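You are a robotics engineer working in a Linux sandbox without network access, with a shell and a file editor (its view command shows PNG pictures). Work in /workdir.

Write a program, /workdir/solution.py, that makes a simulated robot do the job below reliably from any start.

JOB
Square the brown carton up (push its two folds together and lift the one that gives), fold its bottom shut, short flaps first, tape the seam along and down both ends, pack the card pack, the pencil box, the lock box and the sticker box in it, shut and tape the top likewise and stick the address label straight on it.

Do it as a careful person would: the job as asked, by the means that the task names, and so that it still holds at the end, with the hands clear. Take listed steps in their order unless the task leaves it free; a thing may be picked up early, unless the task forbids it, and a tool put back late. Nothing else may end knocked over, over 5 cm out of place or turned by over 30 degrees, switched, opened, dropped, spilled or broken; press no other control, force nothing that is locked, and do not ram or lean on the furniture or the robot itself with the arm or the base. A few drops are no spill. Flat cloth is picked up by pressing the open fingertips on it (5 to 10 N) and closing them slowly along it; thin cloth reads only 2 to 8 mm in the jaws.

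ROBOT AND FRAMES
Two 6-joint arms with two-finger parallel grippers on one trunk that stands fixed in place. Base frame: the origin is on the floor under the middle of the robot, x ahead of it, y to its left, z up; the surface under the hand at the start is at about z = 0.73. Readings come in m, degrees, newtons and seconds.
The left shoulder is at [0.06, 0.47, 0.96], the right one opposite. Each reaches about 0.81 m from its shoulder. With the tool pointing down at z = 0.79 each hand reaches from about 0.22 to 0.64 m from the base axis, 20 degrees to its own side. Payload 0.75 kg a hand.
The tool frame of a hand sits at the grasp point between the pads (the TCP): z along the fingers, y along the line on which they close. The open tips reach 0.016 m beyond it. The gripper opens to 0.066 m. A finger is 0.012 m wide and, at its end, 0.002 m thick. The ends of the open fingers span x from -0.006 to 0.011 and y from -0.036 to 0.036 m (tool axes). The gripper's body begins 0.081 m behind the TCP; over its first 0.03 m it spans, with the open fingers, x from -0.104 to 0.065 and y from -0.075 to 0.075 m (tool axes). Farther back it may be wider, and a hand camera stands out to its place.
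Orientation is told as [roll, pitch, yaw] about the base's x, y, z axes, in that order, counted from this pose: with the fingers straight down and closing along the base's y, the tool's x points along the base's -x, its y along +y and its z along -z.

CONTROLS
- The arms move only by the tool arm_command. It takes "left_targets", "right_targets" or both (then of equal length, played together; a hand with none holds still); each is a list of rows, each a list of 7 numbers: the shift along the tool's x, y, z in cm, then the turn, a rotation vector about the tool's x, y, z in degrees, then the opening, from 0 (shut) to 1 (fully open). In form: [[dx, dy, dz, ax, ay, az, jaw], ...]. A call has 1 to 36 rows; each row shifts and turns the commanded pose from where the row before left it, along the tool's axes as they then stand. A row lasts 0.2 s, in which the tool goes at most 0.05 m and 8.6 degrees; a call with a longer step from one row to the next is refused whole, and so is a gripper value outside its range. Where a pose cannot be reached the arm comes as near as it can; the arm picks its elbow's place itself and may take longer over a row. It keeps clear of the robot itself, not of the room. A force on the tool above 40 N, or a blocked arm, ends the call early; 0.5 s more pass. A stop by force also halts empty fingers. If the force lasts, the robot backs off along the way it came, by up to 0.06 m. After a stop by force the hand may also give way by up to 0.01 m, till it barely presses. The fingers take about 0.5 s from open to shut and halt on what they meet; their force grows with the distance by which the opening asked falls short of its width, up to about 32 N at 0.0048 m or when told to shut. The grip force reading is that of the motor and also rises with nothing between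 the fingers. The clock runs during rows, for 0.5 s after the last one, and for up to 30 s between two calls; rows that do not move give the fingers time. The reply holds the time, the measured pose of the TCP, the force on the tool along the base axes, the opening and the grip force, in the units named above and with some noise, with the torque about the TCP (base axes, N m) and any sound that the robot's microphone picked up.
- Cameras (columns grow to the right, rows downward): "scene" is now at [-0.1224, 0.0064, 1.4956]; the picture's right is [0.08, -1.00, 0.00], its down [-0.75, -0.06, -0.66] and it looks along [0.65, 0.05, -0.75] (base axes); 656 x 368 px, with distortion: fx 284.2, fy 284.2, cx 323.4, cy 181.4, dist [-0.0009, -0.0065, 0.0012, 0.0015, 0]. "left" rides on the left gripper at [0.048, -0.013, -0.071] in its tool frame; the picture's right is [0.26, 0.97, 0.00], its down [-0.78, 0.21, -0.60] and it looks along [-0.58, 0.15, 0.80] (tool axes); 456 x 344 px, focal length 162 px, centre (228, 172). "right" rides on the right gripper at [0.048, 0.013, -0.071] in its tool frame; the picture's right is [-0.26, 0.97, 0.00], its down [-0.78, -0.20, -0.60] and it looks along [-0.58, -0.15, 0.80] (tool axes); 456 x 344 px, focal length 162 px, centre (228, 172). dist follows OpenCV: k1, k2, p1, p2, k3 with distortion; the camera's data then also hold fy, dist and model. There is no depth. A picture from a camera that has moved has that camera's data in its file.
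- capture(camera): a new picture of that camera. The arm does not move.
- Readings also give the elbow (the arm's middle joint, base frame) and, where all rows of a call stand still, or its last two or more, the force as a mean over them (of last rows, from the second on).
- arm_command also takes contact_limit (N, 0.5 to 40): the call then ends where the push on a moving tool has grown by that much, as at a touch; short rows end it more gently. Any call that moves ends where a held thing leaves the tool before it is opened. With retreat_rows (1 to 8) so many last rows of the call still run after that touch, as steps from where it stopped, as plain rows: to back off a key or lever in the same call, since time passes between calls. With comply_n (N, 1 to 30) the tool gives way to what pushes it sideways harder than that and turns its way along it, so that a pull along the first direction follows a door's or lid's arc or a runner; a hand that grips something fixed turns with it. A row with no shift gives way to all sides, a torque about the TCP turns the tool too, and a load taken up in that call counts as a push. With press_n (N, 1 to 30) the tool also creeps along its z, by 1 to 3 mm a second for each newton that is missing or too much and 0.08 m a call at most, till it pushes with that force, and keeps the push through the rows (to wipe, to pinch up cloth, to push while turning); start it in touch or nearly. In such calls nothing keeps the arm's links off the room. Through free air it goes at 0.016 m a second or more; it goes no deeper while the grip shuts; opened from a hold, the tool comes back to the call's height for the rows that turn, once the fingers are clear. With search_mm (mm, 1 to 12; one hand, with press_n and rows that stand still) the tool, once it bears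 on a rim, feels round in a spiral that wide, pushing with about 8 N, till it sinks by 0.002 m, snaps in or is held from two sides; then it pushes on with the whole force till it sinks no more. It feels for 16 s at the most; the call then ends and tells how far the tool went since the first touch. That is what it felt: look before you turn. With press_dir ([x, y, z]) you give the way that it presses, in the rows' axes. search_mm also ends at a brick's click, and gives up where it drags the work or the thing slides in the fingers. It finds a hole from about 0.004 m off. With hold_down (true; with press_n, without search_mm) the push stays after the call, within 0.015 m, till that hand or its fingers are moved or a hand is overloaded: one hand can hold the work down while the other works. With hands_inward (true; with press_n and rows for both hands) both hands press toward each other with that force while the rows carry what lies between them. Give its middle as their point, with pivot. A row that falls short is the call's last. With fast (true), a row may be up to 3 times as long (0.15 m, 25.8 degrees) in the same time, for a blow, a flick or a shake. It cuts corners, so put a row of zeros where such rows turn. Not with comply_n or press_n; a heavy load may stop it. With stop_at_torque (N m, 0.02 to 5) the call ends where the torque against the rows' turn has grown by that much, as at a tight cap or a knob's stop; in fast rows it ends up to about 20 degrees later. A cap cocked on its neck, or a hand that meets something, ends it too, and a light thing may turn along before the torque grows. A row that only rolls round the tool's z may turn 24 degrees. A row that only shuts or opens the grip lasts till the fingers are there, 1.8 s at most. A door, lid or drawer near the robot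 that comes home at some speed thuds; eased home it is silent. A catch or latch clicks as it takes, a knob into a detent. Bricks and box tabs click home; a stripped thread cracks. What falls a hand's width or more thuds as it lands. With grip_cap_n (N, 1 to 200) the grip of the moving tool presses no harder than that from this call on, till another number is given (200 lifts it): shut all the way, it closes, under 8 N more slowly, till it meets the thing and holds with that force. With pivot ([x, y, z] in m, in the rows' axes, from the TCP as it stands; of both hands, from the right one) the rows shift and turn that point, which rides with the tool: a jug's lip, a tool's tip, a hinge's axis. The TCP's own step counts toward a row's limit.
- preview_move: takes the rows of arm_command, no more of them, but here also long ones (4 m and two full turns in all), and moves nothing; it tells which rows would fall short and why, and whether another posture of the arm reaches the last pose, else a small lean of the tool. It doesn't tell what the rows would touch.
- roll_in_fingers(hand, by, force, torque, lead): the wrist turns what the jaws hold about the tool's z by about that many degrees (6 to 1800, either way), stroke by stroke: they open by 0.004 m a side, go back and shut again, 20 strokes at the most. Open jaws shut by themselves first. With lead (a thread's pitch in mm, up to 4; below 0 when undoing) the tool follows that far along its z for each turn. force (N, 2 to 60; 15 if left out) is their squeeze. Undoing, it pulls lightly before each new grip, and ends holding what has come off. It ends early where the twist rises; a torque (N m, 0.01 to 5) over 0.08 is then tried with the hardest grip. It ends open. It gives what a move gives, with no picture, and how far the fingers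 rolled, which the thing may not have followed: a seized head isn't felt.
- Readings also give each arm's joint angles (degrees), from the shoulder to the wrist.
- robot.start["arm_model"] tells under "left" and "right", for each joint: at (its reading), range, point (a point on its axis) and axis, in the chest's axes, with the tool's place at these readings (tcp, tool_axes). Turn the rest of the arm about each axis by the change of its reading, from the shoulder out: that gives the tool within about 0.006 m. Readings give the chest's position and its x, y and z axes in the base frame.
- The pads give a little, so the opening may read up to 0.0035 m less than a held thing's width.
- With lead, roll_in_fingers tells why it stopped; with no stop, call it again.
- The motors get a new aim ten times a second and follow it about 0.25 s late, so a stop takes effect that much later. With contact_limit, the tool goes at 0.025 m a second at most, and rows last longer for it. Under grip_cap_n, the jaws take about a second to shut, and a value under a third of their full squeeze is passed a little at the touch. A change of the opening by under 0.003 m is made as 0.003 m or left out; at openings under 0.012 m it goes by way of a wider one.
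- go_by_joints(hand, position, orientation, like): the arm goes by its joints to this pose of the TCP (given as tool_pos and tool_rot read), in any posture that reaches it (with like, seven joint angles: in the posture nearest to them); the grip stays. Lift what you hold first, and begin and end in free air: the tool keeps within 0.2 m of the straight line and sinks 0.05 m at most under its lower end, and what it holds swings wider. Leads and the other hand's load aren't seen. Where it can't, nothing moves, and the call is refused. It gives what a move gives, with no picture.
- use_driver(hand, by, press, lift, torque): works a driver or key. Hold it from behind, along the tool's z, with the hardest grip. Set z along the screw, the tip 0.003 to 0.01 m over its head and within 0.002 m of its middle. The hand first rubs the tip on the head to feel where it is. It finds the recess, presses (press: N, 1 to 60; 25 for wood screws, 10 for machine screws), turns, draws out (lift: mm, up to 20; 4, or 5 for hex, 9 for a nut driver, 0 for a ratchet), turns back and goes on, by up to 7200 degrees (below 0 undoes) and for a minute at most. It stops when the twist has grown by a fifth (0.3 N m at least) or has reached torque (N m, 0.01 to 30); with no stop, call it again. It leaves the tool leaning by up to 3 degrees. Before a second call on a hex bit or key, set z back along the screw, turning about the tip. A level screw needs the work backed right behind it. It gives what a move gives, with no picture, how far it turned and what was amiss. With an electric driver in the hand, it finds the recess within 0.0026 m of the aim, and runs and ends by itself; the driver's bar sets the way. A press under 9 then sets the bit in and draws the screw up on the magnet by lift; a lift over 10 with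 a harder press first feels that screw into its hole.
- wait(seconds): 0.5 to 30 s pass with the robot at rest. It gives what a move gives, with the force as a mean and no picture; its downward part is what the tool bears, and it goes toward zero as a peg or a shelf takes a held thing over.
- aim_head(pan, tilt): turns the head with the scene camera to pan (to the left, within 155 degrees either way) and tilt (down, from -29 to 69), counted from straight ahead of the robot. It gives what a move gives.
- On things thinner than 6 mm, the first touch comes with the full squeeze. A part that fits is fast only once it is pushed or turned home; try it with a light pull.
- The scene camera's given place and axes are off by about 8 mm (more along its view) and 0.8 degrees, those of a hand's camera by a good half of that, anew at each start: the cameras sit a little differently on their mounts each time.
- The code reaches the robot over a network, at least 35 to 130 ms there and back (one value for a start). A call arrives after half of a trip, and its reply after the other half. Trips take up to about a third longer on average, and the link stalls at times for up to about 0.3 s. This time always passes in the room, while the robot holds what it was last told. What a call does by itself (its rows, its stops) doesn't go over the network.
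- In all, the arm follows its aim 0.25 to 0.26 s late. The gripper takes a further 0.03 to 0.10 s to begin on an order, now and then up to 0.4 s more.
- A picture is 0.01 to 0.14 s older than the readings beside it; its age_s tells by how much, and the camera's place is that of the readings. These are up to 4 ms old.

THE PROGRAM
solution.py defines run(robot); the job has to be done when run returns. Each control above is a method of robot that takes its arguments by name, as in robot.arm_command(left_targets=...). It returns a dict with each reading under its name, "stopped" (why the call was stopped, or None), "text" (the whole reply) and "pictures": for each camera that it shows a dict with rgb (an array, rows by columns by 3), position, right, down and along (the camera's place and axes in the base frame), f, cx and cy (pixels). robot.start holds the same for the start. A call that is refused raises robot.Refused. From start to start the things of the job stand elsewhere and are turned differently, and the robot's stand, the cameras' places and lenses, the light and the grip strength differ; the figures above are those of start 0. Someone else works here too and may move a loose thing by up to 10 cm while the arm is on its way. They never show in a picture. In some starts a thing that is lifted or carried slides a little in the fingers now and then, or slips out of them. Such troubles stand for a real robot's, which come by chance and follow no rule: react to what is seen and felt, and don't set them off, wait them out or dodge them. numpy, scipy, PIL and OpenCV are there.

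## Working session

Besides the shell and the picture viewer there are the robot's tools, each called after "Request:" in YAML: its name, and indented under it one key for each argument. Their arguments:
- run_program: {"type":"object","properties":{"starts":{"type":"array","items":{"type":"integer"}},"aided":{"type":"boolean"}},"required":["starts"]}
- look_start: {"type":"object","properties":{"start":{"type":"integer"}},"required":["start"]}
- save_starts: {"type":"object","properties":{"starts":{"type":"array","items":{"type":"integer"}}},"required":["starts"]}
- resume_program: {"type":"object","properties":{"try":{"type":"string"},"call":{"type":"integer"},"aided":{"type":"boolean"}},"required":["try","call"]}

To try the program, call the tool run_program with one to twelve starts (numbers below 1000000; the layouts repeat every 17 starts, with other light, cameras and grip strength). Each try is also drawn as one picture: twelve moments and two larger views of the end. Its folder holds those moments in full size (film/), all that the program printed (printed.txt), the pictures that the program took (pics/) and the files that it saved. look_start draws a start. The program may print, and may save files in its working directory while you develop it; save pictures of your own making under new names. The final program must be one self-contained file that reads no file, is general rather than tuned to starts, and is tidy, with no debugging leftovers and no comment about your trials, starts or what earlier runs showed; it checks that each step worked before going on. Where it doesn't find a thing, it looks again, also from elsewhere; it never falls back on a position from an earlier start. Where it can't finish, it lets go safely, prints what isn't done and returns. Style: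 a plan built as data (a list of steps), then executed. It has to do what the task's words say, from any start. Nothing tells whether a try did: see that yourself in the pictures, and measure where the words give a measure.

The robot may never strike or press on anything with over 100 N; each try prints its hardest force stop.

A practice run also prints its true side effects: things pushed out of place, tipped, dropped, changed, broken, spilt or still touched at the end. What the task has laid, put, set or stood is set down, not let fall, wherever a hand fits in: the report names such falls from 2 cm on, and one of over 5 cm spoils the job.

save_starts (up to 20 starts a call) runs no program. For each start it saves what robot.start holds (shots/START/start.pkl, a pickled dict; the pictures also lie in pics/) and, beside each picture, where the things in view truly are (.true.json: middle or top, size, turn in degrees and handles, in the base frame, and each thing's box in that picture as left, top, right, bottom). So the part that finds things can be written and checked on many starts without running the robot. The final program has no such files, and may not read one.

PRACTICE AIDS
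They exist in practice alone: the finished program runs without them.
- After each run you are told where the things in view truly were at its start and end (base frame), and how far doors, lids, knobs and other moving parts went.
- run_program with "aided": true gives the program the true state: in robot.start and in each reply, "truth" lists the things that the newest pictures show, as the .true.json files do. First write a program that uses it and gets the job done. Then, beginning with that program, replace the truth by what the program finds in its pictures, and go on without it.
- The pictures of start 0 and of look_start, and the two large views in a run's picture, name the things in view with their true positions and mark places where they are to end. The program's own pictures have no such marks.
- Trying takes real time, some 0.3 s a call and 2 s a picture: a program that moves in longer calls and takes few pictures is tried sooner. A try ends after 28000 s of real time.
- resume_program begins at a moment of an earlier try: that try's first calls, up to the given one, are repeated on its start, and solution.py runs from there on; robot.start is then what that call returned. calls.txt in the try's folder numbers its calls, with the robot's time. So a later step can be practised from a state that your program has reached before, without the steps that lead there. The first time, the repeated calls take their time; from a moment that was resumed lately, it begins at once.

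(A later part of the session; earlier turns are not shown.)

```bash
cd /workdir; cat src/00* src/10_geometry.py src/20_arm.py 2>/dev/null
```

```text
"""Erects a flat carton, tapes its bottom, packs four boxes in it, tapes its top and labels it.

Lengths are in metres and angles in degrees. A place or pose is a 4 x 4 matrix in the base frame.
"""
import itertools
from collections import namedtuple

import cv2
import numpy as np
from scipy.ndimage import gaussian_filter1d, maximum_filter1d
from scipy.spatial.distance import cdist
from scipy.spatial.transform import Rotation

TABLE = 0.73
X, Y, Z = np.eye(3)
DOWN = np.diag([-1.0, 1.0, -1.0])


class Trouble(Exception):
    """A step did not work; the text says what was seen or felt."""


# ---------------------------------------------------------------- geometry

def Rx(angle):
    c, s = np.cos(np.radians(angle)), np.sin(np.radians(angle))
    return np.array([[1, 0, 0], [0, c, -s], [0, s, c]])


def Ry(angle):
    c, s = np.cos(np.radians(angle)), np.sin(np.radians(angle))
    return np.array([[c, 0, s], [0, 1, 0], [-s, 0, c]])


def Rz(angle):
    c, s = np.cos(np.radians(angle)), np.sin(np.radians(angle))
    return np.array([[c, -s, 0], [s, c, 0], [0, 0, 1]])


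def T(point=(0, 0, 0), turn=np.eye(3)):
    place = np.eye(4)
    place[:3, :3], place[:3, 3] = turn, point
    return place


def inv(place):
    return T(-place[:3, :3].T @ place[:3, 3], place[:3, :3].T)


def app(place, points):
    return np.asarray(points, float) @ place[:3, :3].T + place[:3, 3]


def unit(vector):
    return np.asarray(vector, float) / np.linalg.norm(vector)


def wrap(angle, period=360.0):
    return (np.asarray(angle) + period / 2) % period - period / 2


def rotv(turn):
    return Rotation.from_matrix(turn).as_rotvec(degrees=True)


def rotm(vector):
    return Rotation.from_rotvec(vector, degrees=True).as_matrix()


def pointing(along, closing):
    """The tool's axes when its fingers point along one way and close along the other."""
    z = unit(along)
    x = unit(np.cross(closing, z))
    return np.array([x, np.cross(z, x), z]).T


def tip(point, turn, on_tool=(0, 0, 0.016)):
    """The pose that puts the fingertips, or another point of the tool, at this point."""
    return T(np.asarray(point, float) - turn @ on_tool, turn)


def shifted(place, by):
    return T(place[:3, 3] + by, place[:3, :3])


def raised(place, by):
    return shifted(place, by * Z)


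def backed(pose, by):
    return pose @ T(-by * Z)


def nudged(place, values):
    return T(place[:3, 3] + values[:3], rotm(values[3:6]) @ place[:3, :3])


def mix(a, b, share):
    turn = rotm(rotv(a[:3, :3].T @ b[:3, :3]) * share)
    return T(a[:3, 3] + (b[:3, 3] - a[:3, 3]) * share, a[:3, :3] @ turn)


def apart(a, b):
    """Distance and angle between two places."""
    cosine = ((a[:3, :3] * b[:3, :3]).sum() - 1) / 2
    return np.array([np.linalg.norm(a[:3, 3] - b[:3, 3]), np.degrees(np.arccos(np.clip(cosine, -1, 1)))])


def on_table(spot):
    return T([spot[0], spot[1], TABLE], Rz(spot[2]))


def spot_of(place):
    return np.array([place[0, 3], place[1, 3], np.degrees(np.arctan2(place[1, 0], place[0, 0]))])


def shares(count):
    return np.arange(1, count + 1) / count


def sweep(start, end, step):
    """Values from one step after start up to end."""
    return start + (end - start) * shares(max(1, int(np.ceil(abs(end - start) / step))))


def box_distance(points, place, size):
    """Distance of points from a box that stands on the origin of its place; below 0 inside."""
    beyond = np.abs(app(inv(place), points) - [0, 0, size[2] / 2]) - np.divide(size, 2)
    return np.linalg.norm(beyond.clip(0), axis=-1) + beyond.max(-1).clip(max=0)


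def box_points(place, size, spacing=0.03):
    """Points on the sides and top of such a box."""
    grid = np.array(list(itertools.product(*(np.linspace(-1, 1, 2 + int(s / spacing)) for s in size))))
    return app(place, (grid[np.abs(grid).max(1) == 1] + Z) * np.divide(size, 2))


# ---------------------------------------------------------------- the arms' build

SIDE = {"left": -1.0, "right": 1.0}
OTHER = {"left": "right", "right": "left"}
UPPER_ARM, FOREARM, HAND, ELBOW_BEND = 0.3059, 0.3, 0.1997, 11.31
JOINT_RANGE = np.array([[-175, 175], [-104, 70], [2, 158], [-175, 175], [6, 126], [-175, 175]], float)
JOINT_GIVE = np.array([0.6, 0.22, 0.3, 0.9, 0.35, 2.5])  # degrees per N m
JOINT_FLEX = np.array([0.0, 0.1, 0.0, 0.6, 0.0, 0.0])  # the same, but hidden from the motors
JOINT_LAG = np.array([0.26, 0.5, 0.5, 0.15, 0.13, 0.37])  # friction keeps a joint this far behind
JOINT_SAG = np.array([0.0, 1.87, 2.08, 4.3, 3.2, 0.0])  # degrees per metre of lever of the hand's own weight
WIDE_OPEN = 0.066
HAND_BODY = np.array([[x, y, -depth] for x, half, depths in (
    (0.065, 0.03, (0.055, 0.09)), (0.04, 0.03, (0.055,)), (-0.104, 0.025, (0.089, 0.12)), (-0.082, 0.025, (0.089,)),
    (-0.06, 0.025, (0.089, 0.12)), (0.02, 0.075, (0.081, 0.111)), (-0.02, 0.075, (0.081, 0.111)), (0.03, 0.04, (0.081,)),
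    (-0.03, 0.04, (0.081,)), (0.035, 0.035, (0.14, 0.17, 0.2)), (-0.035, 0.035, (0.14, 0.17, 0.2)))
    for y in (-half, 0, half) for depth in depths])


def shoulder(hand):
    return np.array([0.06, -0.47 * SIDE[hand], 0.96])


def chain(hand, joints):
    """The tool's pose, and a point and the axis of each joint."""
    side, top = SIDE[hand], shoulder(hand)
    waist = Rz(side * joints[0])
    elbow = top + UPPER_ARM * (waist @ Ry(joints[1] + ELBOW_BEND))[:, 2]
    fore = waist @ Ry(joints[1] + joints[2])
    wrist = elbow + FOREARM * fore[:, 2]
    bent = fore @ Rz(side * joints[3]) @ Ry(joints[4])
    tool = bent @ Rz(side * joints[5])
    axes = np.array([side * Z, waist[:, 1], waist[:, 1], side * fore[:, 2], bent[:, 1], side * tool[:, 2]])
    return T(wrist + HAND * tool[:, 2], tool), np.array([top, top, elbow, wrist, wrist, wrist]), axes


def pose_at(hand, joints):
    return chain(hand, joints)[0]


def joints_for(hand, pose):
    """The joints that give this pose, or the nearest to it, and how many degrees they have to spare."""
    side = SIDE[hand]
    wrist = pose[:3, 3] - HAND * pose[:3, 2] - shoulder(hand)
    reach = np.linalg.norm(wrist)
    cosine = min(1.0, (reach ** 2 - UPPER_ARM ** 2 - FOREARM ** 2) / (2 * UPPER_ARM * FOREARM))
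    elbow = np.arccos(max(cosine, -1))
    lean = np.arctan2(np.hypot(*wrist[:2]), wrist[2]) - np.arctan2(FOREARM * np.sin(elbow), UPPER_ARM + FOREARM * cosine)
    waist, lean, elbow = np.degrees([np.arctan2(wrist[1], wrist[0]), lean, elbow])
    rest = (Rz(waist) @ Ry(lean + elbow)).T @ pose[:3, :3]
    roll, bend, spin = np.degrees([np.arctan2(rest[1, 2], rest[0, 2]), np.arccos(np.clip(rest[2, 2], -1, 1)),
                                   np.arctan2(rest[2, 1], -rest[2, 0])])
    joints = np.array([side * waist, lean - ELBOW_BEND, elbow + ELBOW_BEND, side * roll, bend, side * spin])
    spare = min((joints - JOINT_RANGE[:, 0]).min(), (JOINT_RANGE[:, 1] - joints).min(), (0.602 - reach) * 600)
    return joints, spare


def joint_torques(hand, joints, force, on_tool):
    """What a force on a point of the tool does to the joints."""
    pose, points, axes = chain(hand, joints)
    return np.cross(axes, app(pose, on_tool) - points) @ np.asarray(force, float)


def pressing(hand, pose, push, on_tool=(0, 0, 0.016)):
    """The aim that keeps the soft arm at this pose while it pushes with this force."""
    joints, spare = joints_for(hand, pose)
    if spare < -3:
        return pose
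    return pose_at(hand, joints + (JOINT_GIVE + JOINT_FLEX) * joint_torques(hand, joints, push, on_tool))


def finger_points(jaw):
    half = jaw * WIDE_OPEN / 2
    return np.array([[x * (0.006 + 0.28 * back), side * (half + 0.003 + 0.27 * back), 0.016 - back]
                     for back in np.linspace(0, 0.072, 5) for x in (-1, 1) for side in (-1, 1)])


def hand_points(pose, jaw):
    return app(pose, np.vstack([HAND_BODY, finger_points(jaw)]))


def forearm_points(hand, joints):
    elbow, wrist = chain(hand, joints)[1][2:4]
    return elbow + (wrist - elbow) * np.linspace(0, 1, 9)[:, None]


def off_the_robot(points):
    """How far points keep from the plate that the arms stand on."""
    return np.maximum(points[..., 0] - 0.185, points[..., 2] - 0.86).min()
```

```bash
cd /workdir; cat src/50_hands.py src/55_survey.py
```

```text
# ---------------------------------------------------------------- moving the hands

REST = {"left": np.array([15.0, -15, 120, 10, 65, 0]), "right": np.array([15.0, -15, 120, 10, 65, 0])}
Load = namedtuple("Load", "weight middle points")
NO_LOAD = Load(0.0, np.zeros(3), np.zeros((0, 3)))


def rows_between(a, b, step, turn):
    return max(1, int(np.ceil(max(apart(a, b) / (step, turn)) - 1e-6)))


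def joint_line(hand, *stations):
    """Poses along straight lines in joint space."""
    poses = []
    for a, b in zip(stations, stations[1:]):
        count = 1 + int(max(np.abs(b - a).max() / 9, *apart(pose_at(hand, a), pose_at(hand, b)) / (0.036, 7.2)))
        poses += [pose_at(hand, a + (b - a) * share) for share in shares(count)]
    return poses


class Hands:
    """Moves the arms. Poses here are true ones: the joints' offsets and friction are allowed for."""

    def __init__(self, robot):
        self.robot, self.reading, self.heard = robot, robot.start, ""
        self.offsets = {hand: np.zeros(6) for hand in SIDE}
        self.mount = {hand: inv(self.read(hand)) @ camera_place(robot.start["pictures"][hand]) for hand in SIDE}
        self.camera_error = {camera: np.zeros(6) for camera in ("scene", *SIDE)}
        self.sent = {hand: self.read(hand) for hand in SIDE}
        self.aim = dict(self.sent)
        self.jaw = {hand: min(1.0, self.gap(hand) / WIDE_OPEN) for hand in SIDE}
        self.heading = {hand: np.zeros(6) for hand in SIDE}
        self.trim = {hand: np.zeros(6) for hand in SIDE}
        self.load = {hand: NO_LOAD for hand in SIDE}
        self.room = {}

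    # readings

    def read(self, hand):
        turn = Rotation.from_euler("xyz", self.reading[hand + "_tool_rot"], degrees=True).as_matrix()
        return T(self.reading[hand + "_tool_pos"], turn @ DOWN)

    def true(self, hand, read_pose, offsets=None):
        joints, load = joints_for(hand, read_pose)[0], self.load[hand]
        flex = JOINT_FLEX * joint_torques(hand, joints, -load.weight * Z, load.middle)
        return pose_at(hand, joints + flex + (self.offsets[hand] if offsets is None else offsets))

    def at(self, hand):
        return self.true(hand, self.read(hand))

    def tips(self, hand):
        return app(self.at(hand), 0.016 * Z)

    def gap(self, hand):
        return self.reading[hand + "_finger_gap"]

    def moment(self, hand):
        return np.array(self.reading[hand + "_moment"])

    def call(self, control, **arguments):
        reply = getattr(self.robot, control)(**arguments)
        if "left_tool_pos" in reply:
            self.reading = reply
        self.heard += " " + str(reply.get("heard", ""))
        return reply

    # pictures

    def camera(self, name, told, error=None, offsets=None):
        """Where a camera truly is when it is told to be there."""
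        error = self.camera_error[name] if error is None else error
        if name == "scene":
            return nudged(told, error)
        return self.true(name, told @ inv(self.mount[name]), offsets) @ nudged(self.mount[name], error)

    def view(self, name):
        picture = self.call("capture", camera=name)["pictures"][name]
        view = View(picture, self.camera(name, camera_place(picture)))
        view.name, view.told = name, camera_place(picture)
        return view

    # moves

    def anchor(self, hand):
        """Makes the robot's commanded pose a known one."""
        angles = Rotation.from_matrix(self.read(hand)[:3, :3] @ DOWN).as_euler("xyz", degrees=True)
        self.sent[hand], self.aim[hand] = self.read(hand), self.at(hand)
        self.call("go_by_joints", hand=hand, position=self.read(hand)[:3, 3].tolist(), orientation=angles.tolist())

    def orders(self, hand, poses):
        """The poses to command so that the hand truly follows these."""
        before, heading, load, out = joints_for(hand, self.aim[hand])[0], self.heading[hand], self.load[hand], []
        for pose in poses:
            joints, spare = joints_for(hand, pose)
            if spare < -6 or np.abs(joints - before).max() > 200:
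                raise Trouble(f"the {hand} arm cannot reach {pose[:3, 3].round(3)} that way")
            heading = np.clip(heading + (joints - before) / 0.3, -1, 1)
            bearing = (JOINT_GIVE + JOINT_FLEX) * joint_torques(hand, joints, load.weight * Z, load.middle)
            bearing += JOINT_SAG * joint_torques(hand, joints, Z, -0.1 * Z)
            extra = JOINT_LAG * heading + bearing + self.trim[hand] - self.offsets[hand]
            out.append(pose_at(hand, joints + extra))
            before = joints
        self.heading[hand] = heading
        return out

    def play(self, paths, jaws=None, **options):
        """Runs one pose a row for each hand; a jaw is one value or one a row. False if a force stopped it."""
        count = max(map(len, paths.values()))
        padded = lambda values: list(values) + [values[-1]] * (count - len(values))
        jaws = {hand: padded(np.atleast_1d((jaws or {}).get(hand, self.jaw[hand]))) for hand in paths}
        orders = {hand: self.orders(hand, padded(poses)) for hand, poses in paths.items()}
        done = 0
        while done < count:
            rows, last, source = {hand: [] for hand in paths}, dict(self.sent), []
            for k in range(done, count):
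                parts = max(rows_between(last[hand], orders[hand][k], 0.049, 8.5) for hand in paths)
                if source and len(source) + parts > 36:
                    break
                for hand in paths:
                    start = last[hand]
                    for share in shares(parts):
                        pose = mix(start, orders[hand][k], share)
                        change, last[hand] = inv(last[hand]) @ pose, pose
                        rows[hand].append([*map(float, change[:3, 3] * 100), *map(float, rotv(change[:3, :3])), float(jaws[hand][k])])
                source += [k] * parts
            reply = self.call("arm_command", **{hand + "_targets": rows[hand] for hand in paths}, **options)
            self.sent, done = last, source[-1] + 1
            self.jaw.update({hand: jaws[hand][done - 1] for hand in paths})
            short = [key.split()[0] for key in reply if "out of reach" in key]
            for hand in paths if reply["stopped"] else short:
                self.sent[hand], self.aim[hand] = self.read(hand), self.at(hand)
            if short:
                raise Trouble(f"the {short[0]} arm fell short of its aim")
            if reply["stopped"] and "held thing left" not in reply["stopped"]:
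                return False
            if reply["stopped"]:
                done = source[int(reply["stopped"].split("row ")[1].split()[0].strip(":")) - 1]
        self.aim.update({hand: poses[-1] for hand, poses in paths.items()})
        return True

    def move(self, ways, jaws=None, step=0.035, turn=7.0, hold=0, **options):
        """Straight lines through the poses; the hands keep in step from pose to pose."""
        ways = {hand: [way] if isinstance(way, np.ndarray) else list(way) for hand, way in ways.items()}
        paths = {hand: [self.aim[hand]] for hand in ways}
        for k in range(max(map(len, ways.values()))):
            goals = {hand: way[min(k, len(way) - 1)] for hand, way in ways.items()}
            count = max(rows_between(paths[hand][-1], goal, step, turn) for hand, goal in goals.items())
            for hand, goal in goals.items():
                start = paths[hand][-1]
                paths[hand] += [mix(start, goal, share) for share in shares(count)]
        if not self.play({hand: path[1:] + path[-1:] * hold for hand, path in paths.items()}, jaws, **options):
            raise Trouble("a move was stopped by a force")

    def grip(self, jaws, force=200):
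        rows = 3 if force > 30 else 6
        self.play({hand: [self.aim[hand]] * rows for hand in jaws}, jaws, grip_cap_n=force)

    def settle(self, *hands, within=0.002):
        """Takes out what the hands still miss their aim by; for hands in free air."""
        for _ in range(2):
            off = [hand for hand in hands if np.linalg.norm(self.tips(hand) - app(self.aim[hand], 0.016 * Z)) > within]
            for hand in off:
                miss = joints_for(hand, self.aim[hand])[0] - joints_for(hand, self.at(hand))[0]
                self.heading[hand] = np.where(np.abs(miss) > 0.15, np.sign(miss), self.heading[hand])
                self.trim[hand] = np.clip(self.trim[hand] + miss * (np.abs(miss) > 0.15), -3, 3)
            if off:
                self.play({hand: [self.aim[hand]] for hand in off})

    # free ways

    def points(self, hand, pose, jaw=None):
        return np.vstack([hand_points(pose, self.jaw[hand] if jaw is None else jaw), app(pose, self.load[hand].points)])

    def spare(self, hand, pose):
        """How many degrees the joints keep from their ends."""
        joints, spare = joints_for(hand, pose)
        return min(spare + 4, joints_for(hand, pose_at(hand, joints - self.offsets[hand]))[1])

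    def hovering(self, hand, pose, by):
        """The pose raised by this much, leaning toward the shoulder as far as the arm needs to reach it."""
        point = app(pose, 0.016 * Z) + by * Z
        axis = unit(np.cross(Z, shoulder(hand) - point))
        poses = [tip(point, rotm(axis * lean) @ pose[:3, :3]) for lean in range(0, 31, 3)]
        return max(poses, key=lambda pose: min(self.spare(hand, pose), 8))

    def clearance(self, hand, poses, jaw=None, ignore=(), other=None):
        """The least room along the poses: from the table, the robot, the things on the table and the other hand."""
        own = np.vstack([self.points(hand, pose, jaw) for pose in poses])
        arm = np.vstack([forearm_points(hand, joints_for(hand, pose)[0]) for pose in poses])
        room = [min(self.spare(hand, pose) for pose in poses) * 0.006, own[:, 2].min() - TABLE + 0.012, off_the_robot(own) + 0.012]
        for name, boxes in self.room.items():
            for box in boxes if name not in ignore else ():
                room += [box_distance(own, *box).min(), box_distance(arm, *box).min() - 0.03]
        if other is not None:
            theirs = self.points(OTHER[hand], other)
            their_arm = forearm_points(OTHER[hand], joints_for(OTHER[hand], other)[0])
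            room += [cdist(own, theirs).min() - 0.025, cdist(own, their_arm).min() - 0.04, cdist(arm, theirs).min() - 0.04]
        return min(room)

    def route(self, hand, goal, jaw, ignore=(), other=None):
        """The shortest of many ways to the goal that keeps clear of everything known."""
        start = self.aim[hand]
        other = self.aim[OTHER[hand]] if other is None else other
        room = lambda poses: self.clearance(hand, poses, jaw, ignore, other)
        ends = room([start]), room([goal])
        first, last = joints_for(hand, start)[0], joints_for(hand, goal)[0]
        random = np.random.default_rng(0)
        near = lambda pose, back, up: joints_for(hand, raised(backed(pose, back), up))[0]
        exits = [(0, 0), (0, 0.05), (0.04, 0.02), (0, 0.1), (0.06, 0.08), (0, 0.17)]
        middles = [[], [REST[hand]], [(first + last) / 2 - [12, 12, 0, 0, 0, 0]]]
        middles += [[(first + last) / 2 + random.normal(size=6) * [18, 18, 18, 25, 20, 25]] for _ in range(8)]
        ways = [[first, *([near(start, *a)] if any(a) else []), *middle, *([near(goal, *b)] if any(b) else []), last]
                for a in exits for b in exits for middle in middles]
        ways.sort(key=lambda way: np.abs(np.diff(way, axis=0) * [2, 2, 1.5, 1, 1, 1]).max(1).sum())
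        best = (-np.inf, None)
        for way in ways:
            poses = joint_line(hand, *way)
            slack = 0.0
            for pose in poses[::-1]:
                needed = min(0.022, *(end - 0.002 + 0.3 * apart(pose, place)[0] for end, place in zip(ends, (start, goal))))
                slack = min(slack, room([pose]) - needed)
                if slack < best[0]:
                    break
            if slack >= 0:
                return poses
            if slack > best[0]:
                best = (slack, poses)
        if best[0] < -0.012:
            raise Trouble(f"no free way for the {hand} hand to {goal[:3, 3].round(3)}")
        return best[1]

    def travel(self, goals, jaws=None, ignore=()):
        """Takes the hands through free air to their goals, together where their ways keep apart."""
        jaws = jaws or {}
        wide = {hand: max(self.jaw[hand], jaws.get(hand, 0)) for hand in goals}
        for hand in goals:
            self.trim[hand] = np.zeros(6)
        batches = [{hand: None} for hand in goals]
        if len(goals) == 2:
            paths = {hand: self.route(hand, goal, wide[hand], ignore, goals[OTHER[hand]]) for hand, goal in goals.items()}
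            pairs = [[path[min(k, len(path) - 1)] for path in paths.values()] for k in range(max(map(len, paths.values())))]
            if all(cdist(*map(self.points, paths, pair)).min() > 0.05 for pair in pairs):
                batches = [paths]
        for batch in batches:
            paths = {hand: path or self.route(hand, goals[hand], wide[hand], ignore) for hand, path in batch.items()}
            if not self.play(paths, jaws):
                raise Trouble("a hand met something on its way")

    def rest(self, *hands):
        self.travel({hand: pose_at(hand, REST[hand]) for hand in hands or SIDE})


# ---------------------------------------------------------------- tuning the arms and cameras to the things

SURVEY = {
    "left": [[24, 35, 78, 44, 73, -144], [65, 3, 101, -18, 59, -38], [51, 0, 144, 159, 20, -13],
             [40, 46, 41, 23, 99, 10], [13, 30, 98, 66, 69, 91], [64, 1, 114, -19, 29, 163]],
    "right": [[35, 44, 52, 12, 91, -117], [16, 25, 99, 45, 69, -59], [40, -3, 148, 131, 19, -16],
              [67, -2, 112, -30, 58, -57], [55, 6, 103, -6, 54, 58], [6, 30, 94, 53, 77, 104]],
}
OFFSET_SPREAD = [1.0, 1.4, 1.4, 3.0, 2.5, 3.0]
MOUNT_SPREAD = [0.0025] * 3 + [0.35] * 3
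SCENE_SPREAD = [0.006] * 3 + [0.8] * 3


def tune(hands, views, spots):
    """Sets the joints' offsets and the cameras' errors, and gives the things' true spots, that explain all views at once."""
    names, cameras = list(spots), ["scene", *SIDE]
    all_of = lambda places: joined([shape_of(name, spot) for name, spot in zip(names, places)])
    rough = np.array([spots[name] for name in names])
    offsets, shifts = {}, []
    for hand in SIDE:
        own = [view for view in views if view.name == hand]
        moved = lambda shift: rough + shift + np.radians(shift[2]) * (rough - rough.mean(0)) @ np.array([[0, 1, 0], [-1, 0, 0], [0, 0, 0]])
        fits = [Fit(own, lambda values: all_of(moved(values[6:])), [0] * 6 + start, OFFSET_SPREAD + [0.012, 0.012, 0.8],
                    lambda values: [hands.camera(hand, view.told, np.zeros(6), values[:6]) for view in own])
                for start in ([0, 0, 0], [0.012, 0, 0], [-0.012, 0, 0])]
        best = max(fits, key=lambda fit: fit.score)
        offsets[hand] = best.values[:6]
        shifts.append(moved(best.values[6:]))
    placed = np.mean(shifts, axis=0)
    scene = [view for view in views if view.name == "scene"]
    error = Fit(scene, lambda values: all_of(placed), np.zeros(6), SCENE_SPREAD, lambda values: [nudged(view.told, values) for view in scene]).values

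    def places(values):
        errors, turns = dict(zip(cameras, values[:18].reshape(3, 6))), dict(zip(SIDE, values[18:30].reshape(2, 6)))
        return [hands.camera(view.name, view.told, errors[view.name], turns.get(view.name)) for view in views]

    spread = SCENE_SPREAD + MOUNT_SPREAD * 2 + OFFSET_SPREAD * 2 + [0.02, 0.02, 10] * len(names)
    fit = Fit(views, lambda values: all_of(values[30:].reshape(-1, 3)), np.r_[np.zeros(30), placed.ravel()], spread, places,
              start=np.r_[error, np.zeros(12), offsets["left"], offsets["right"], placed.ravel()], rounds=5)
    if fit.score < 0.55:
        raise Trouble("the pictures of the three cameras do not agree")
    hands.camera_error = dict(zip(cameras, fit.values[:18].reshape(3, 6)))
    hands.offsets = dict(zip(SIDE, fit.values[18:30].reshape(2, 6)))
    hands.aim = {hand: hands.at(hand) for hand in SIDE}
    for view in views:
        view.place = hands.camera(view.name, view.told)
    return dict(zip(names, fit.values[30:].reshape(-1, 3)))
```

```bash
cd /workdir; cat src/60_holds.py src/62_sketches.py src/65_job.py
```

```text
# ---------------------------------------------------------------- where the hands go on the carton

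END = {"left": 1.0, "right": -1.0}
DIAGONAL = 36.0
TIP_CORNER = (-0.006, 0, 0.016)
ROLLER, ROLLER_RADIUS = np.array([0.141, -0.05, 0]), 0.0125
GUN_GRIP = T([-0.056, -0.017, -0.002], Ry(-20) @ DOWN @ Rz(180))
GUN_HANGING = T([-0.05, -0.02, 0], Ry(-38) @ DOWN @ Rz(180))


def fold_touch(flat, hand, y, z, lean):
    """Both fingertips against one fold of the flat carton."""
    return flat @ tip([0, y, z], Rz(-90 * END[hand]) @ Ry(-lean) @ DOWN, TIP_CORNER)


def opening(flat, angle, roll, leans, force):
    """Both hands pushing on the folds while the carton opens to this angle, rolled over its right lower crease."""
    crease = np.array([-HALF_LONG, BOARD])
    left = crease + (2 * HALF_LONG + BOARD) * Rz(roll)[:2, 0] - [0, 0.002 - roll * 0.0003]
    right = crease + (2 * HALF_WIDE + BOARD) * Rz(180 - angle + roll)[:2, 0] - [0, 0.006 - roll * 0.0003]
    push = flat[:3, :3] @ [0, *unit(left - right) * force]
    return {hand: (fold_touch(flat, hand, *point, lean), -END[hand] * push) for hand, point, lean in zip(SIDE, (left, right), leans)}


def roof_pinch(skew, pitch=30):
    """The right hand on the upper bottom flap of the lying carton, in the carton's place; the flap bends with the pitch."""
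    hinge = (HALF_WIDE + BOARD / 2) * Rz(skew)[:, 0] + [0, -0.005, LONG_HINGE]
    return T(hinge, Ry(pitch)) @ T((FLAP - 0.012) * Z, Ry(90) @ Rz(25) @ pointing(X, -Z))


def flap_pinch(place, flap, angle, skew=0.0, lean=None, reach=0.054):
    """A light pinch in which a flap can swing, and the way the outer finger pushes."""
    along, tilt, leans = {0: (-0.07, -25, (30, 6, 24, 42, 44)), 2: (-0.02, 0, (25, 6, 20, 28, 28))}.get(flap, (0, 0, (30, 6, 24, 43, 48)))
    lean = np.interp(angle, (-40, 0, 45, 90, 115), leans) if lean is None else lean
    across = np.radians(abs(angle + lean))
    gap = (BOARD * np.cos(across) + (FLAP - reach) * np.sin(across)) * np.clip((100 - angle - lean) / 25, 0, 1)
    hinge = place @ T(turn=Rz(90 * flap - 90)) @ T([along, (HALF_WIDE, HALF_LONG)[flap % 2], (LONG_HINGE, SHORT_HINGE)[flap % 2]], Rz(skew))
    pose = hinge @ tip(Rx(angle) @ [0, BOARD, reach], Rx(-lean) @ Ry(tilt) @ DOWN, (0, gap / 2, 0.016))
    return pose @ T(turn=Rz(180 * (flap > 0))), -hinge[:3, :3] @ Rx(angle) @ Y


def toggle(place, x, y, z, lean=33, away=0):
    """The right hand's open fingers over both short flaps, leaning over the right wall."""
    return place @ tip([x, y, SHORT_HINGE + z], Rx(away) @ Ry(-lean) @ DOWN)


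def holding(place, x, z=0.0, y=0.065):
    """The left hand's shut fingers laid over the shut flaps."""
    return place @ tip([x, y, LID + 0.002 + z], Rz(-90) @ Rx(-60) @ Ry(-8) @ DOWN)


def item_grip(turn, pitch, along=0.0, height=0.005):
    """The fingers on the long sides of a box, in the box's place."""
    return T(turn=Rz(turn)) @ tip([along, 0, height + 0.006 * abs(np.sin(np.radians(pitch)))], Ry(pitch) @ DOWN)


def stack_place(place, end, height):
    """The place of a box in the carton, in the half toward this end."""
    return place @ T([0, end * 0.0505, 2 * BOARD - ON_BOTTOM + height], Rz(-90 * end))


def spreading(place, hand, angle):
    """Shut fingers inside a long flap, pushing it outward to this angle; the left hand has the right flap."""
    side = place @ T(turn=Rz(90 + 90 * END[hand]))
    return side @ tip([HALF_WIDE, 0, LONG_HINGE] + Ry(-angle) @ [-0.004, 0, 0.058], Rx(12 - 12 * END[hand]) @ Ry(12) @ DOWN)


def gun_at(place, y, z, raise_by, x=0.0):
    """The gun's place with its roller's middle there and its handle raised toward the near end."""
    turn = np.array([-Y, Z, -X]).T @ Rz(-raise_by)
    return place @ T(np.array([x, y, z]) - turn @ ROLLER, turn)


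def corner_grip(line, hand, roll, pitch, off=0.0):
    """Open fingers round an upright edge of the carton; the line's x runs through two such edges."""
    end = END[hand]
    turn = pointing(-end * X, end * Y)
    turn = turn if turn[2, 0] > 0 else turn @ Rz(180)
    return line @ T(turn=Rx(-roll)) @ T([end * 0.102, 0, 0], Rz(DIAGONAL - 45)) @ tip([end * off, 0, 0], Ry(-end * pitch) @ turn)


# ---------------------------------------------------------------- the room that the steps take up

Sketch = namedtuple("Sketch", "poses points feet")
FLAP_HANDS = ("left", "left", "right", "right")
FOLD_LEANS = {"left": 13, "right": 22}
OPENING = np.array([[35, 0, 20, 20, 12], [80, 0, 45, 10, 8], [105, 12, 55, 0, 8], [135, 25, 70, 0, 8], [110, 8, 60, 0, 6], [85, 0, 50, 0, 2]])
LYING_SKEW = -20.0
TOGGLE_OUT = ((0.032, -0.005, 0.005, 25, 5), (0.012, -0.015, 0.04, 15, 10), (-0.005, -0.03, 0.075, 12, 15), (-0.01, -0.04, 0.12, 12, 15))
STAND_TURN, SPREAD = -45.0, -35.0
FLIP_HEIGHT, FLIP_PITCH = 0.022, 26.0
STACKS = {"card pack": (1, None), "pencil box": (-1, None), "lock box": (-1, "pencil box"), "sticker box": (1, "card pack")}
GUN_POINTS = np.vstack([box_points(raised(place, -TABLE - GUN_HEIGHT), size) for place, size in boxes_of("gun", [0, 0, 0])])


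def sketch(poses, points, feet):
    """What a step takes up round the origin of its spot: (hand, pose, jaw), further points, and points that need the table under them."""
    return Sketch([pose[:2] for pose in poses], np.vstack([hand_points(*pose[1:]) for pose in poses] + points), feet)


def carton_points(turn, height, flaps=OPEN, skew=0.0, lying=False):
    return box_points(*carton_box(Carton([0, 0, turn], skew, flaps, height, lying))) - TABLE * Z


def diagonal(spot, height, flipped=False):
    """The line through two upright edges of the carton round which it is turned over."""
    return raised(on_table(spot), height) @ T(turn=Rz(90 + (DIAGONAL if flipped else -DIAGONAL)))


def popping_sketch():
    poses = [(hand, fold_touch(T(), hand, y, z, FOLD_LEANS[hand]), 0.7) for hand, y in zip(SIDE, (0.123, -0.275)) for z in (0.002, 0.05)]
    return sketch(poses, [box_points(FLAT_MIDDLE, FLAT_SIZE)], rectangle(FLAT_MIDDLE, (0.07, 0.36)))


def opening_sketch():
    poses = [(hand, pose, 0.7) for angle, roll, *leans, force in OPENING[1:] for hand, (pose, _) in opening(T(), angle, roll, leans, force).items()]
    pinch = raised(place_of(Carton([0, 0, 0], LYING_SKEW, OPEN, ON_FLAPS, True)), -TABLE) @ roof_pinch(LYING_SKEW)
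    poses += [("right", shifted(pinch, by), 1) for by in ([0, 0, 0], [-0.028, 0, -0.025])]
    return sketch(poses, [carton_points(0, ON_FLAPS, skew=LYING_SKEW, lying=True)], rectangle(T(), (0.13, 0.21)))


def working_sketch():
    poses, points = [], [carton_points(turn, ON_FLAPS) for turn in np.linspace(STAND_TURN, 0, 4)]
    for height, rest in ((ON_FLAPS, 0), (ON_BOTTOM, SPREAD)):
        place = T(height * Z)
        poses += [(hand, flap_pinch(place, flap, angle)[0], 0.5) for flap, hand in enumerate(FLAP_HANDS) for angle in ((rest, 92), (0, 112))[flap % 2]]
        poses += [("right", toggle(place, 0.045, 0, -0.02), 1), ("left", holding(place, -0.018), 0), ("left", holding(place, 0.045), 0)]
        guns = [gun_at(place, *at) for at in ((-0.135, 0.07, 82), (-0.12, 0.005, 82), (0, 0.06, 55), (0.121, 0.045, 30), (0.121, 0.01, 30))]
        poses += [("right", gun @ GUN_HANGING, 0.33) for gun in guns]
        points += [app(gun, GUN_POINTS) for gun in guns] + [carton_points(0, height, (rest, 0, rest, 0))]
    line = raised(diagonal([0, 0, 0], ON_FLAPS - FLIP_HEIGHT), -TABLE)
    poses += [(hand, corner_grip(line, hand, 0, FLIP_PITCH, off), 1) for hand in SIDE for off in (0, 0.04)]
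    return sketch(poses + [("right", T(ON_FLAPS * Z, Rz(STAND_TURN)) @ roof_pinch(LYING_SKEW, 0), 1)], points, rectangle(T(), (0.07, 0.14)))


def packing_sketch():
    place, line = T(ON_BOTTOM * Z), raised(diagonal([0, 0, 0], ON_BOTTOM + FLIP_HEIGHT, True), -TABLE)
    poses = [(hand, corner_grip(line, hand, 180, -FLIP_PITCH, off), 1) for hand in SIDE for off in (0, 0.04)]
    poses += [("left", stack_place(place, end, 0.06) @ item_grip(0, 0, 0.014), 1) for end in (1, -1)]
    poses += [(hand, spreading(place, hand, angle), 0) for hand in SIDE for angle in (0, -70)]
    poses += [(FLAP_HANDS[flap], flap_pinch(place, flap, 0)[0], 1) for flap in (1, 3)]
    return sketch(poses, [carton_points(turn, ON_BOTTOM) for turn in (0, 30)], rectangle(T(), (0.07, 0.12)))


SKETCHES = {"popping": popping_sketch(), "opening": opening_sketch(), "working": working_sketch(), "packing": packing_sketch()}


# ---------------------------------------------------------------- what is known of the table

THINGS = ("flat", "gun", "feeder", *ITEMS)
UNSEEN = {"things": [(on_table([0.45, 0, 0]), (0.56, 1.4, 0.08))], "leaflet": [(on_table([0.7, -0.2, 0]), (0.22, 0.6, 0.3))]}


class Job:
    def __init__(self, robot):
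        self.hands = Hands(robot)
        self.hands.room = dict(UNSEEN)
        self.spots, self.packed, self.chosen = {}, {}, {}
        self.table = self.carton = None

    def note(self, name, spot):
        """Takes down where a thing lies; None when it has left the table."""
        if spot is None:
            self.spots.pop(name, None)
            self.hands.room.pop(name, None)
        else:
            self.spots[name], self.hands.room[name] = np.array(spot, float), boxes_of(name, spot)

    def note_carton(self, carton=None, **changes):
        self.carton = (carton or self.carton)._replace(**changes)
        self.hands.room["carton"] = [carton_box(self.carton)]

    def outlooks(self, *free):
        """Sets of views: from where the cameras are, then with the free hands at other places."""
        yield [self.hands.view(name) for name in ("scene", *free)]
        for k in (None, 1, 3, 5):
            try:
                self.hands.travel({hand: pose_at(hand, REST[hand] if k is None else SURVEY[hand][k]) for hand in free})
            except Trouble:
                continue
            yield [self.hands.view(name) for name in ("scene", *free)]

    def look_for(self, name, *free):
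        for views in self.outlooks(*free):
            spot = find(views, name, self.spots.get(name))
            if spot is not None:
                self.note(name, spot)
                return spot
        raise Trouble(f"the {name} is nowhere to be seen")

    def see_carton(self, *cameras, shift=0.01, skew=1.0, flaps=3.0):
        """Fits the carton to new pictures; the numbers tell how sure its last state is. False if it isn't there."""
        views = [self.hands.view(name) for name in ("scene", *cameras)]
        state = lambda values: self.carton._replace(spot=values[:3], skew=values[3], flaps=tuple(values[4:]))
        fit = Fit(views, lambda values: carton_shape(state(values)), [*self.carton.spot, self.carton.skew, *self.carton.flaps],
                  [shift, shift, shift * 400, skew, *np.broadcast_to(flaps, 4)])
        if fit.score < 0.4 or fit.seen < 20:
            return False
        self.note_carton(state(fit.values))
        return True

    def on_top(self, points):
        """How far points keep inside the table's edge."""
        return min(cv2.pointPolygonTest(self.table, (float(x), float(y)), True) for x, y in np.asarray(points)[:, :2])

    def room_at(self, drawn, spot):
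        """The room that a sketch laid at a spot leaves to each thing and to the robot's own limits."""
        place = on_table(spot)
        points = app(place, drawn.points)
        room = {name: min(box_distance(points, *box).min() for box in self.hands.room[name]) for name in self.spots if name != "flat"}
        room["reach"] = 0.003 * min(self.hands.spare(hand, place @ pose) for hand, pose in drawn.poses)
        room["robot"] = min(off_the_robot(hand_points(place @ pose, 1)) for _, pose in drawn.poses) + 0.012
        room["table"] = self.on_top(app(place, drawn.feet))
        return room

    def merit(self, drawn, spot):
        """Up to 2 cm of room counts; a box that has to be moved aside costs a little."""
        room = self.room_at(drawn, spot)
        fixed = np.minimum([value for name, value in room.items() if name not in ITEMS], 0.02)
        return fixed.min() + 0.1 * fixed.sum() - 0.0015 * sum(room.get(name, 1) < 0.012 for name in ITEMS)

    def choose(self, stage, xs, ys, turns, cost=lambda spot: 0):
        spots = map(np.array, itertools.product(xs, ys, turns))
        self.chosen[stage] = max(spots, key=lambda spot: self.merit(SKETCHES[stage], spot) - cost(spot))

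    def reserved(self):
        """Points that the coming stages will take up, down at the small boxes' height."""
        places = [(on_table(spot), SKETCHES[stage]) for stage, spot in self.chosen.items()]
        if "flat" in self.spots:
            places.append((mix(on_table(self.spots["flat"]), on_table(self.chosen["popping"]), 0.5), sketch([], [box_points(FLAT_MIDDLE, FLAT_SIZE)], None)))
        return np.vstack([app(place, drawn.points[drawn.points[:, 2] < 0.055]) for place, drawn in places])


def survey(job):
    """Finds all things, and tunes the arms and cameras to them."""
    hands = job.hands
    hands.call("aim_head", pan=-6, tilt=50)
    for hand in SIDE:
        hands.anchor(hand)
    hands.rest()
    views = [hands.view("scene")]
    for stations in zip(*SURVEY.values()):
        hands.travel({hand: pose_at(hand, joints) for hand, joints in zip(SIDE, stations)})
        views += [hands.view(hand) for hand in SIDE]
    spots = {name: spot for name in THINGS for spot in [find(views[:1], name)] if spot is not None}
    spots = tune(hands, views, spots)
    job.table = find_table(views[0])
    spots.update(feeder=find(views[:1], "feeder"), leaflet=find_leaflet(views[0]))
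    for name in THINGS:
        if spots.get(name) is None:
            spots[name] = job.look_for(name, *SIDE)
    hands.room = {"leaflet": UNSEEN["leaflet"]} if spots["leaflet"] is None else {}
    for name, spot in spots.items():
        job.note(name, spot)
```

```bash
cd /workdir; cat src/70_boxes.py src/72_erect.py src/74_fold.py src/90_plan.py
```

```text
# ---------------------------------------------------------------- picking and placing the small boxes

def jaw_for(name):
    return min(1.0, (ITEMS[name].size[1] + 0.018) / WIDE_OPEN)


def turns_of(name):
    size = ITEMS[name].size
    return (0, 90, 180, 270) if size[0] == size[1] else (0, 180)


def grip_room(job, name, hand, pose):
    """The room that a hand has round this grip of a box, and on its way out; up to 12 mm counts."""
    hands = job.hands
    if hands.spare(hand, pose) < 3:
        return -1.0
    return min(0.012, hands.clearance(hand, [pose, backed(pose, 0.02), backed(pose, 0.045)], jaw_for(name), (name,)))


def packing_grip(job, name, spot):
    """A nearly upright grip of the left hand, which fits into the carton; None if there is none."""
    grips = [item_grip(turn, pitch, 0.014 * (pitch > -5)) for pitch in (0, -8, -14) for turn in turns_of(name)]
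    return next((grip for grip in grips if grip_room(job, name, "left", on_table(spot) @ grip) > 0.008), None)


def take(job, name, choose):
    """Picks a box up; choose gives the hand and the grip for its spot."""
    hands = job.hands
    job.look_for(name, "left")
    for _ in range(4):
        spot = job.spots[name]
        hand, grip, *more = choose()
        hands.travel({hand: hands.hovering(hand, backed(on_table(spot) @ grip, 0.045), 0.02)}, {hand: jaw_for(name)})
        turn = wrap(job.look_for(name, hand)[2] - spot[2], 360 / len(turns_of(name)))
        job.note(name, [*job.spots[name][:2], spot[2] + turn])
        if np.linalg.norm(job.spots[name][:2] - spot[:2]) > 0.012 or abs(turn) > 10:
            continue
        pose = on_table(job.spots[name]) @ grip
        hands.travel({hand: backed(pose, 0.04)}, ignore=(name,))
        hands.settle(hand)
        hands.move({hand: pose}, step=0.012)
        hands.settle(hand, within=0.003)
        hands.grip({hand: 0}, 12)
        if abs(hands.gap(hand) - ITEMS[name].size[1] + 0.002) < 0.004:
            job.note(name, None)
            hands.load[hand] = Load(0.8, np.zeros(3), box_points(inv(grip), ITEMS[name].size))
            hands.move({hand: [raised(pose, 0.006), raised(backed(pose, 0.04), 0.006)]}, step=0.015)
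            return hand, grip, *more
        hands.grip({hand: jaw_for(name)})
        hands.move({hand: backed(pose, 0.05)}, step=0.015)
    raise Trouble(f"the {name} would not be gripped")


def still_holding(job, hand, name):
    if job.hands.gap(hand) < ITEMS[name].size[1] - 0.012:
        job.hands.load[hand] = NO_LOAD
        raise Trouble(f"the {name} has slipped out of the fingers")


def set_down(job, hand, name, pose):
    """Lowers a held box from just over its place until it bears on something, and lets go."""
    hands = job.hands
    still_holding(job, hand, name)
    hands.settle(hand)
    hands.move({hand: pressing(hand, pose, -2 * Z)}, step=0.008)
    hands.load[hand] = NO_LOAD
    hands.grip({hand: jaw_for(name)})


def parking_plan(job, name):
    """A hand, a grip and a spot out of the way where the left hand can take the box for packing."""
    here, size = job.spots[name], ITEMS[name].size
    grips = [(hand, item_grip(turn, pitch, along), abs(pitch) + 200 * abs(along)) for hand in SIDE for turn in turns_of(name)
             for pitch in (0, 15, -15, 30, -30, 42, -42) for along in ((0,) if size[0] < 0.08 else (0, 0.02, -0.02))]
    rated = [(grip_room(job, name, hand, on_table(here) @ grip) - 0.00002 * cost, hand, grip) for hand, grip, cost in grips]
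    rated = sorted((entry for entry in rated if entry[0] > 0.002), key=lambda entry: -entry[0])
    others = [box for other in job.spots if other != name for box in job.hands.room[other]]
    outline_of = lambda spot: box_points(on_table(spot), size, 0.025)

    def free_spots(xs, ys, reserved):
        merits = []
        for spot in map(np.array, itertools.product(xs, ys, (0, 30, 60, 90, 120, 150))):
            inside = job.on_top(rectangle(on_table(spot), size))
            if inside > 0.012 and box_distance(reserved, on_table(spot), size).min() > 0.016:
                gap = min(box_distance(outline_of(spot), *box).min() for box in others)
                merits += [(min(gap, 0.03) + min(inside, 0.02) + 0.02 * spot[1] - 0.03 * max(gap - 0.04, 0), spot)] * (gap > 0.016)
        return [spot for _, spot in sorted(merits, key=lambda pair: -pair[0])]

    for spots in (free_spots(np.arange(0.24, 0.62, 0.015), np.arange(0.08, 0.46, 0.015), job.reserved()),
                  free_spots(np.arange(0.26, 0.46, 0.02), np.arange(-0.06, 0.14, 0.02), np.zeros((1, 3)))):
        for spot in spots[:150]:
            if packing_grip(job, name, spot) is not None:
                for _, hand, grip in rated[:12]:
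                    for turn in (0, 180):
                        if grip_room(job, name, hand, on_table(spot + [0, 0, turn]) @ grip) > 0.01:
                            return hand, grip, spot + [0, 0, turn]
    raise Trouble(f"there is no grip and no free place for the {name}")


def park(job, name):
    hands = job.hands
    hand, grip, spot = take(job, name, lambda: parking_plan(job, name))
    pose = on_table(spot) @ grip
    hands.travel({hand: raised(pose, 0.02)})
    set_down(job, hand, name, pose)
    job.note(name, spot)
    hands.move({hand: backed(pose, 0.05)}, step=0.02)
    if hand == "right":
        hands.rest(hand)


def make_room(job):
    """Moves the small boxes aside that lie where the carton and the hands will be."""
    for _ in range(12):
        in_the_way = [name for name in ITEMS if box_distance(job.reserved(), *job.hands.room[name][0]).min() < 0.01]
        if not in_the_way:
            return
        for name in sorted(in_the_way, key=lambda name: -job.spots[name][1]):
            try:
                park(job, name)
                break
            except Trouble:
                if job.hands.load["left"].weight or job.hands.load["right"].weight:
                    raise
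    raise Trouble("the small boxes could not be moved out of the way")


# ---------------------------------------------------------------- opening the carton and standing it up

def choose_spots(job):
    """Where the flat carton is squeezed, where it opens, where it is shut and taped, and where it is packed."""
    flat = job.spots["flat"]
    job.choose("opening", np.arange(0.39, 0.47, 0.02), np.arange(-0.24, -0.07, 0.02), (-10, 0, 10), lambda spot: 0.01 * spot[1])
    job.choose("working", np.arange(0.37, 0.44, 0.01), np.arange(-0.13, -0.04, 0.015), (45, 50, 55, 60))
    job.choose("packing", np.arange(0.34, 0.43, 0.01), np.arange(-0.04, 0.05, 0.01), (-31, -24, -17))
    job.choose("popping", np.r_[flat[0], np.arange(0.36, 0.49, 0.02)], np.r_[flat[1], np.arange(-0.24, -0.01, 0.02)], (flat[2], -20, -10, 0, 10),
               lambda spot: 0.02 * np.linalg.norm((spot - flat) * [1, 1, 0.002]) + 0.002 * np.any(spot != flat))


def slide_flat(job):
    """Draws the flat carton to where both hands can get at its folds."""
    hands = job.hands
    grips = {"left": tip([0, 0.04, 0.011], Rz(-90) @ Ry(-8) @ DOWN @ Rz(90)), "right": tip([0, -0.17, 0.012], Rz(45) @ DOWN)}
    for _ in range(4):
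        flat, goal = job.look_for("flat", *SIDE), job.chosen["popping"]
        if job.merit(SKETCHES["popping"], flat) > job.merit(SKETCHES["popping"], goal) - 0.005:
            job.chosen["popping"] = flat
            return
        both = min(hands.spare("left", raised(on_table(spot), 0.04) @ grips["left"]) for spot in (flat, goal)) > 4
        goal, using = (goal, list(SIDE)) if both else ([*goal[:2], flat[2]], ["right"])
        way = [mix(on_table(flat), on_table(goal), share) for share in np.linspace(0, 1, 7)]
        hands.travel({hand: raised(way[0] @ grips[hand], 0.04) for hand in using}, {hand: 1 for hand in using})
        hands.move({hand: [pressing(hand, place @ grips[hand], -8 * Z) for place in way] for hand in using}, step=0.01, turn=3)
        hands.move({hand: raised(way[-1] @ grips[hand], 0.05) for hand in using}, step=0.02)
        job.note("flat", goal)
    raise Trouble("the flat carton would not slide into reach")


def square_up(job):
    """Pushes the folds together, lifts the right one, and bends the creases on past square so that they stay open."""
    hands, flat, end = job.hands, on_table(job.spots["flat"]), on_table(job.chosen["opening"])
    touch = lambda hand, y, z: fold_touch(flat, hand, y, z, FOLD_LEANS[hand])
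    outside = {"left": 0.12, "right": -0.271}
    hands.travel({hand: touch(hand, outside[hand], 0.045) for hand in SIDE}, {hand: 0.7 for hand in SIDE})
    hands.move({hand: touch(hand, outside[hand], 0.012) for hand in SIDE}, step=0.012)
    hands.settle(*SIDE, within=0.001)
    hands.move({hand: touch(hand, outside[hand], 0.002) for hand in SIDE}, step=0.004)
    hands.settle(*SIDE, within=0.001)
    for angle, force in ((0, 10), (5, 12), (16, 14), (16, 20), (18, 26)):
        pushes = opening(flat, angle, 0, FOLD_LEANS.values(), force)
        hands.move({hand: pressing(hand, *pushes[hand], TIP_CORNER) for hand in SIDE}, step=0.005)
    stage = np.array([18, 0, *FOLD_LEANS.values(), 26])
    for k, next_stage in enumerate(OPENING):
        ways = {hand: [] for hand in SIDE}
        for share in shares(6):
            angle, roll, *leans, force = stage + (next_stage - stage) * share
            for hand, push in opening(mix(flat, end, np.interp(angle, (35, 70), (0, 1)) if k < 2 else 1), angle, roll, leans, force).items():
                ways[hand].append(pressing(hand, *push, TIP_CORNER))
        hands.move(ways, step=0.008, turn=4)
        stage = next_stage
    resting = opening(end, 62, 0, (50, 0), 0)
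    hands.move({"left": [shifted(resting["left"][0], end[:3, :3] @ [0, 0.015, 0.004])], "right": resting["right"][0]}, step=0.01)
    hands.move({"left": raised(hands.aim["left"], 0.05), "right": shifted(resting["right"][0], [0, -0.03, 0.04])}, step=0.02)
    job.note("flat", None)
    job.note_carton(Carton(job.chosen["opening"], LYING_SKEW, OPEN, ON_FLAPS, True))
    hands.rest()
    if not job.see_carton(*SIDE, skew=8) or job.carton.skew < -40:
        raise Trouble("the carton has not stayed open")


def stand_up(job):
    """Lifts the open carton by its upper bottom flap, which swings it upright, and stands it on its top flaps."""
    hands, tube = job.hands, job.carton
    pinch = place_of(tube) @ roof_pinch(tube.skew)
    before = shifted(raised(pinch, -0.024), on_table(tube.spot)[:3, :3] @ [-0.03, 0, 0])
    hands.travel({"right": raised(before, 0.06)}, {"right": 1})
    hands.move({"right": [before, raised(pinch, -0.024)]}, step=0.012)
    hands.play({"right": [raised(pinch, z) for z in (-0.02, -0.016, -0.01, -0.005, 0, 0)]}, {"right": 0}, grip_cap_n=200)
    if not 0.001 < hands.gap("right") < 0.008:
        raise Trouble("the carton's flap is not between the fingers")
    standing = Carton(job.chosen["working"] + [0, 0, STAND_TURN], tube.skew, OPEN, ON_FLAPS)
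    end = place_of(standing) @ roof_pinch(tube.skew, 0)
    way = [T([*mix(pinch, end, along)[:2, 3], height], mix(pinch, end, turned)[:3, :3])
           for along, height, turned in ((0.05, 0.97, 0.13), (0.12, 1.01, 0.45), (0.3, 1.045, 0.8), (0.75, 1.02, 1.0), (1, 0.985, 1.03))]
    hands.move({"right": way}, step=0.015, turn=5)
    hands.move({"right": pressing("right", end, -3 * Z)}, step=0.005)
    hands.grip({"right": 0.6})
    hands.move({"right": backed(end, 0.06)}, step=0.02)
    job.note_carton(standing)
    hands.rest("right")
    if not job.see_carton(*SIDE, shift=0.015, skew=10):
        raise Trouble("the carton does not stand upright")


# ---------------------------------------------------------------- folding the flaps

def pinch_flaps(job, *flaps):
    """Takes these flaps lightly between the fingertips."""
    hands, carton = job.hands, job.carton
    holds = {FLAP_HANDS[flap]: flap_pinch(place_of(carton), flap, carton.flaps[flap], carton.skew)[0] for flap in flaps}
    wide = 1 if flaps[0] % 2 else 0.6
    hands.travel({hand: hands.hovering(hand, backed(hold, 0.03), 0.025) for hand, hold in holds.items()}, {hand: wide for hand in holds})
    hands.move(holds, step=0.012)
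    hands.grip({hand: 0 for hand in holds}, 8)
    if any(hands.gap(hand) < 0.001 for hand in holds):
        hands.grip({hand: wide for hand in holds})
        hands.move({hand: backed(hold, 0.05) for hand, hold in holds.items()})
        raise Trouble("a flap is not between the fingers")


def bent(job, flap, angle):
    """The aim that holds a pinched flap at this angle."""
    pose, way = flap_pinch(place_of(job.carton), flap, angle)
    return pressing(FLAP_HANDS[flap], pose, way * (2 + 0.06 * max(angle, 0)))


def swing_flaps(job, flaps, angle):
    hands, angles = job.hands, list(job.carton.flaps)
    count = 1 + int(max(abs(angle - angles[flap]) for flap in flaps) / 5)
    hands.move({FLAP_HANDS[flap]: [bent(job, flap, angles[flap] + (angle - angles[flap]) * share) for share in shares(count)] for flap in flaps}, step=0.008)
    job.note_carton(flaps=tuple(angle if flap in flaps else angles[flap] for flap in range(4)))
    for flap in flaps:
        if apart(hands.at(FLAP_HANDS[flap]), flap_pinch(place_of(job.carton), flap, angle)[0])[0] > 0.016:
            raise Trouble("a flap has jammed")


def fold_short_flaps(job):
    """Squares the carton and turns it to its working spot by its short flaps, and folds them in."""
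    hands, start, goal = job.hands, job.carton, job.chosen["working"]
    pinch_flaps(job, 1, 3)
    states = [start._replace(skew=start.skew * (1 - share)) for share in shares(3)]
    states += [start._replace(skew=0.0, spot=start.spot + (goal - start.spot) * share) for share in shares(10)]
    hands.move({FLAP_HANDS[flap]: [flap_pinch(place_of(state), flap, 0, state.skew)[0] for state in states] for flap in (1, 3)}, step=0.01, turn=4)
    job.note_carton(states[-1], flaps=(start.flaps[0], 0, start.flaps[2], 0))
    swing_flaps(job, (1, 3), 110)


def fold_long_flaps(job):
    """The right hand keeps both short flaps down until the left long flap is over them; then it folds the other."""
    hands, place = job.hands, place_of(job.carton)
    let_go = lambda flap: raised(backed(flap_pinch(place, flap, 110)[0], 0.07), 0.045)
    hands.move({"right": [let_go(3), toggle(place, 0.045, -0.02, 0.1)]}, {"right": 0}, step=0.02)
    hands.grip({"right": 1})
    hands.move({"right": [pressing("right", toggle(place, 0.045, y, z), -force * Z) for y, z, force in
                          ((-0.02, 0.05, 0), (-0.018, -0.012, 7), (0, -0.02, 10))]}, step=0.008)
    hands.move({"left": let_go(1)}, step=0.02)
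    pinch_flaps(job, 0)
    swing_flaps(job, (0,), 36)
    hands.grip({"right": 0.3})
    hands.move({"right": [toggle(place, *way) for way in TOGGLE_OUT]}, step=0.012, turn=5)
    swing_flaps(job, (0,), 90)
    pinch_flaps(job, 2)
    swing_flaps(job, (2,), 90)
    hands.move({"left": [pressing("left", holding(place, x, z), -force * Z) for x, z, force in
                         ((0.016, 0.004, 7), (-0.018, 0.008, 8), (-0.018, 0, 18))]}, step=0.005, turn=4)
    hands.move({"right": raised(backed(hands.aim["right"], 0.05), 0.04)}, step=0.02)
    job.note_carton(flaps=SHUT)


# ---------------------------------------------------------------- the plan

PLAN = [
    ("look over the table", survey),
    ("choose where to work", choose_spots),
    ("make room", make_room),
    ("bring the flat carton into reach", slide_flat),
    ("square the carton up", square_up),
    ("stand it bottom up", stand_up),
    ("fold the bottom's short flaps", fold_short_flaps),
    ("fold the bottom's long flaps", fold_long_flaps),
]
```

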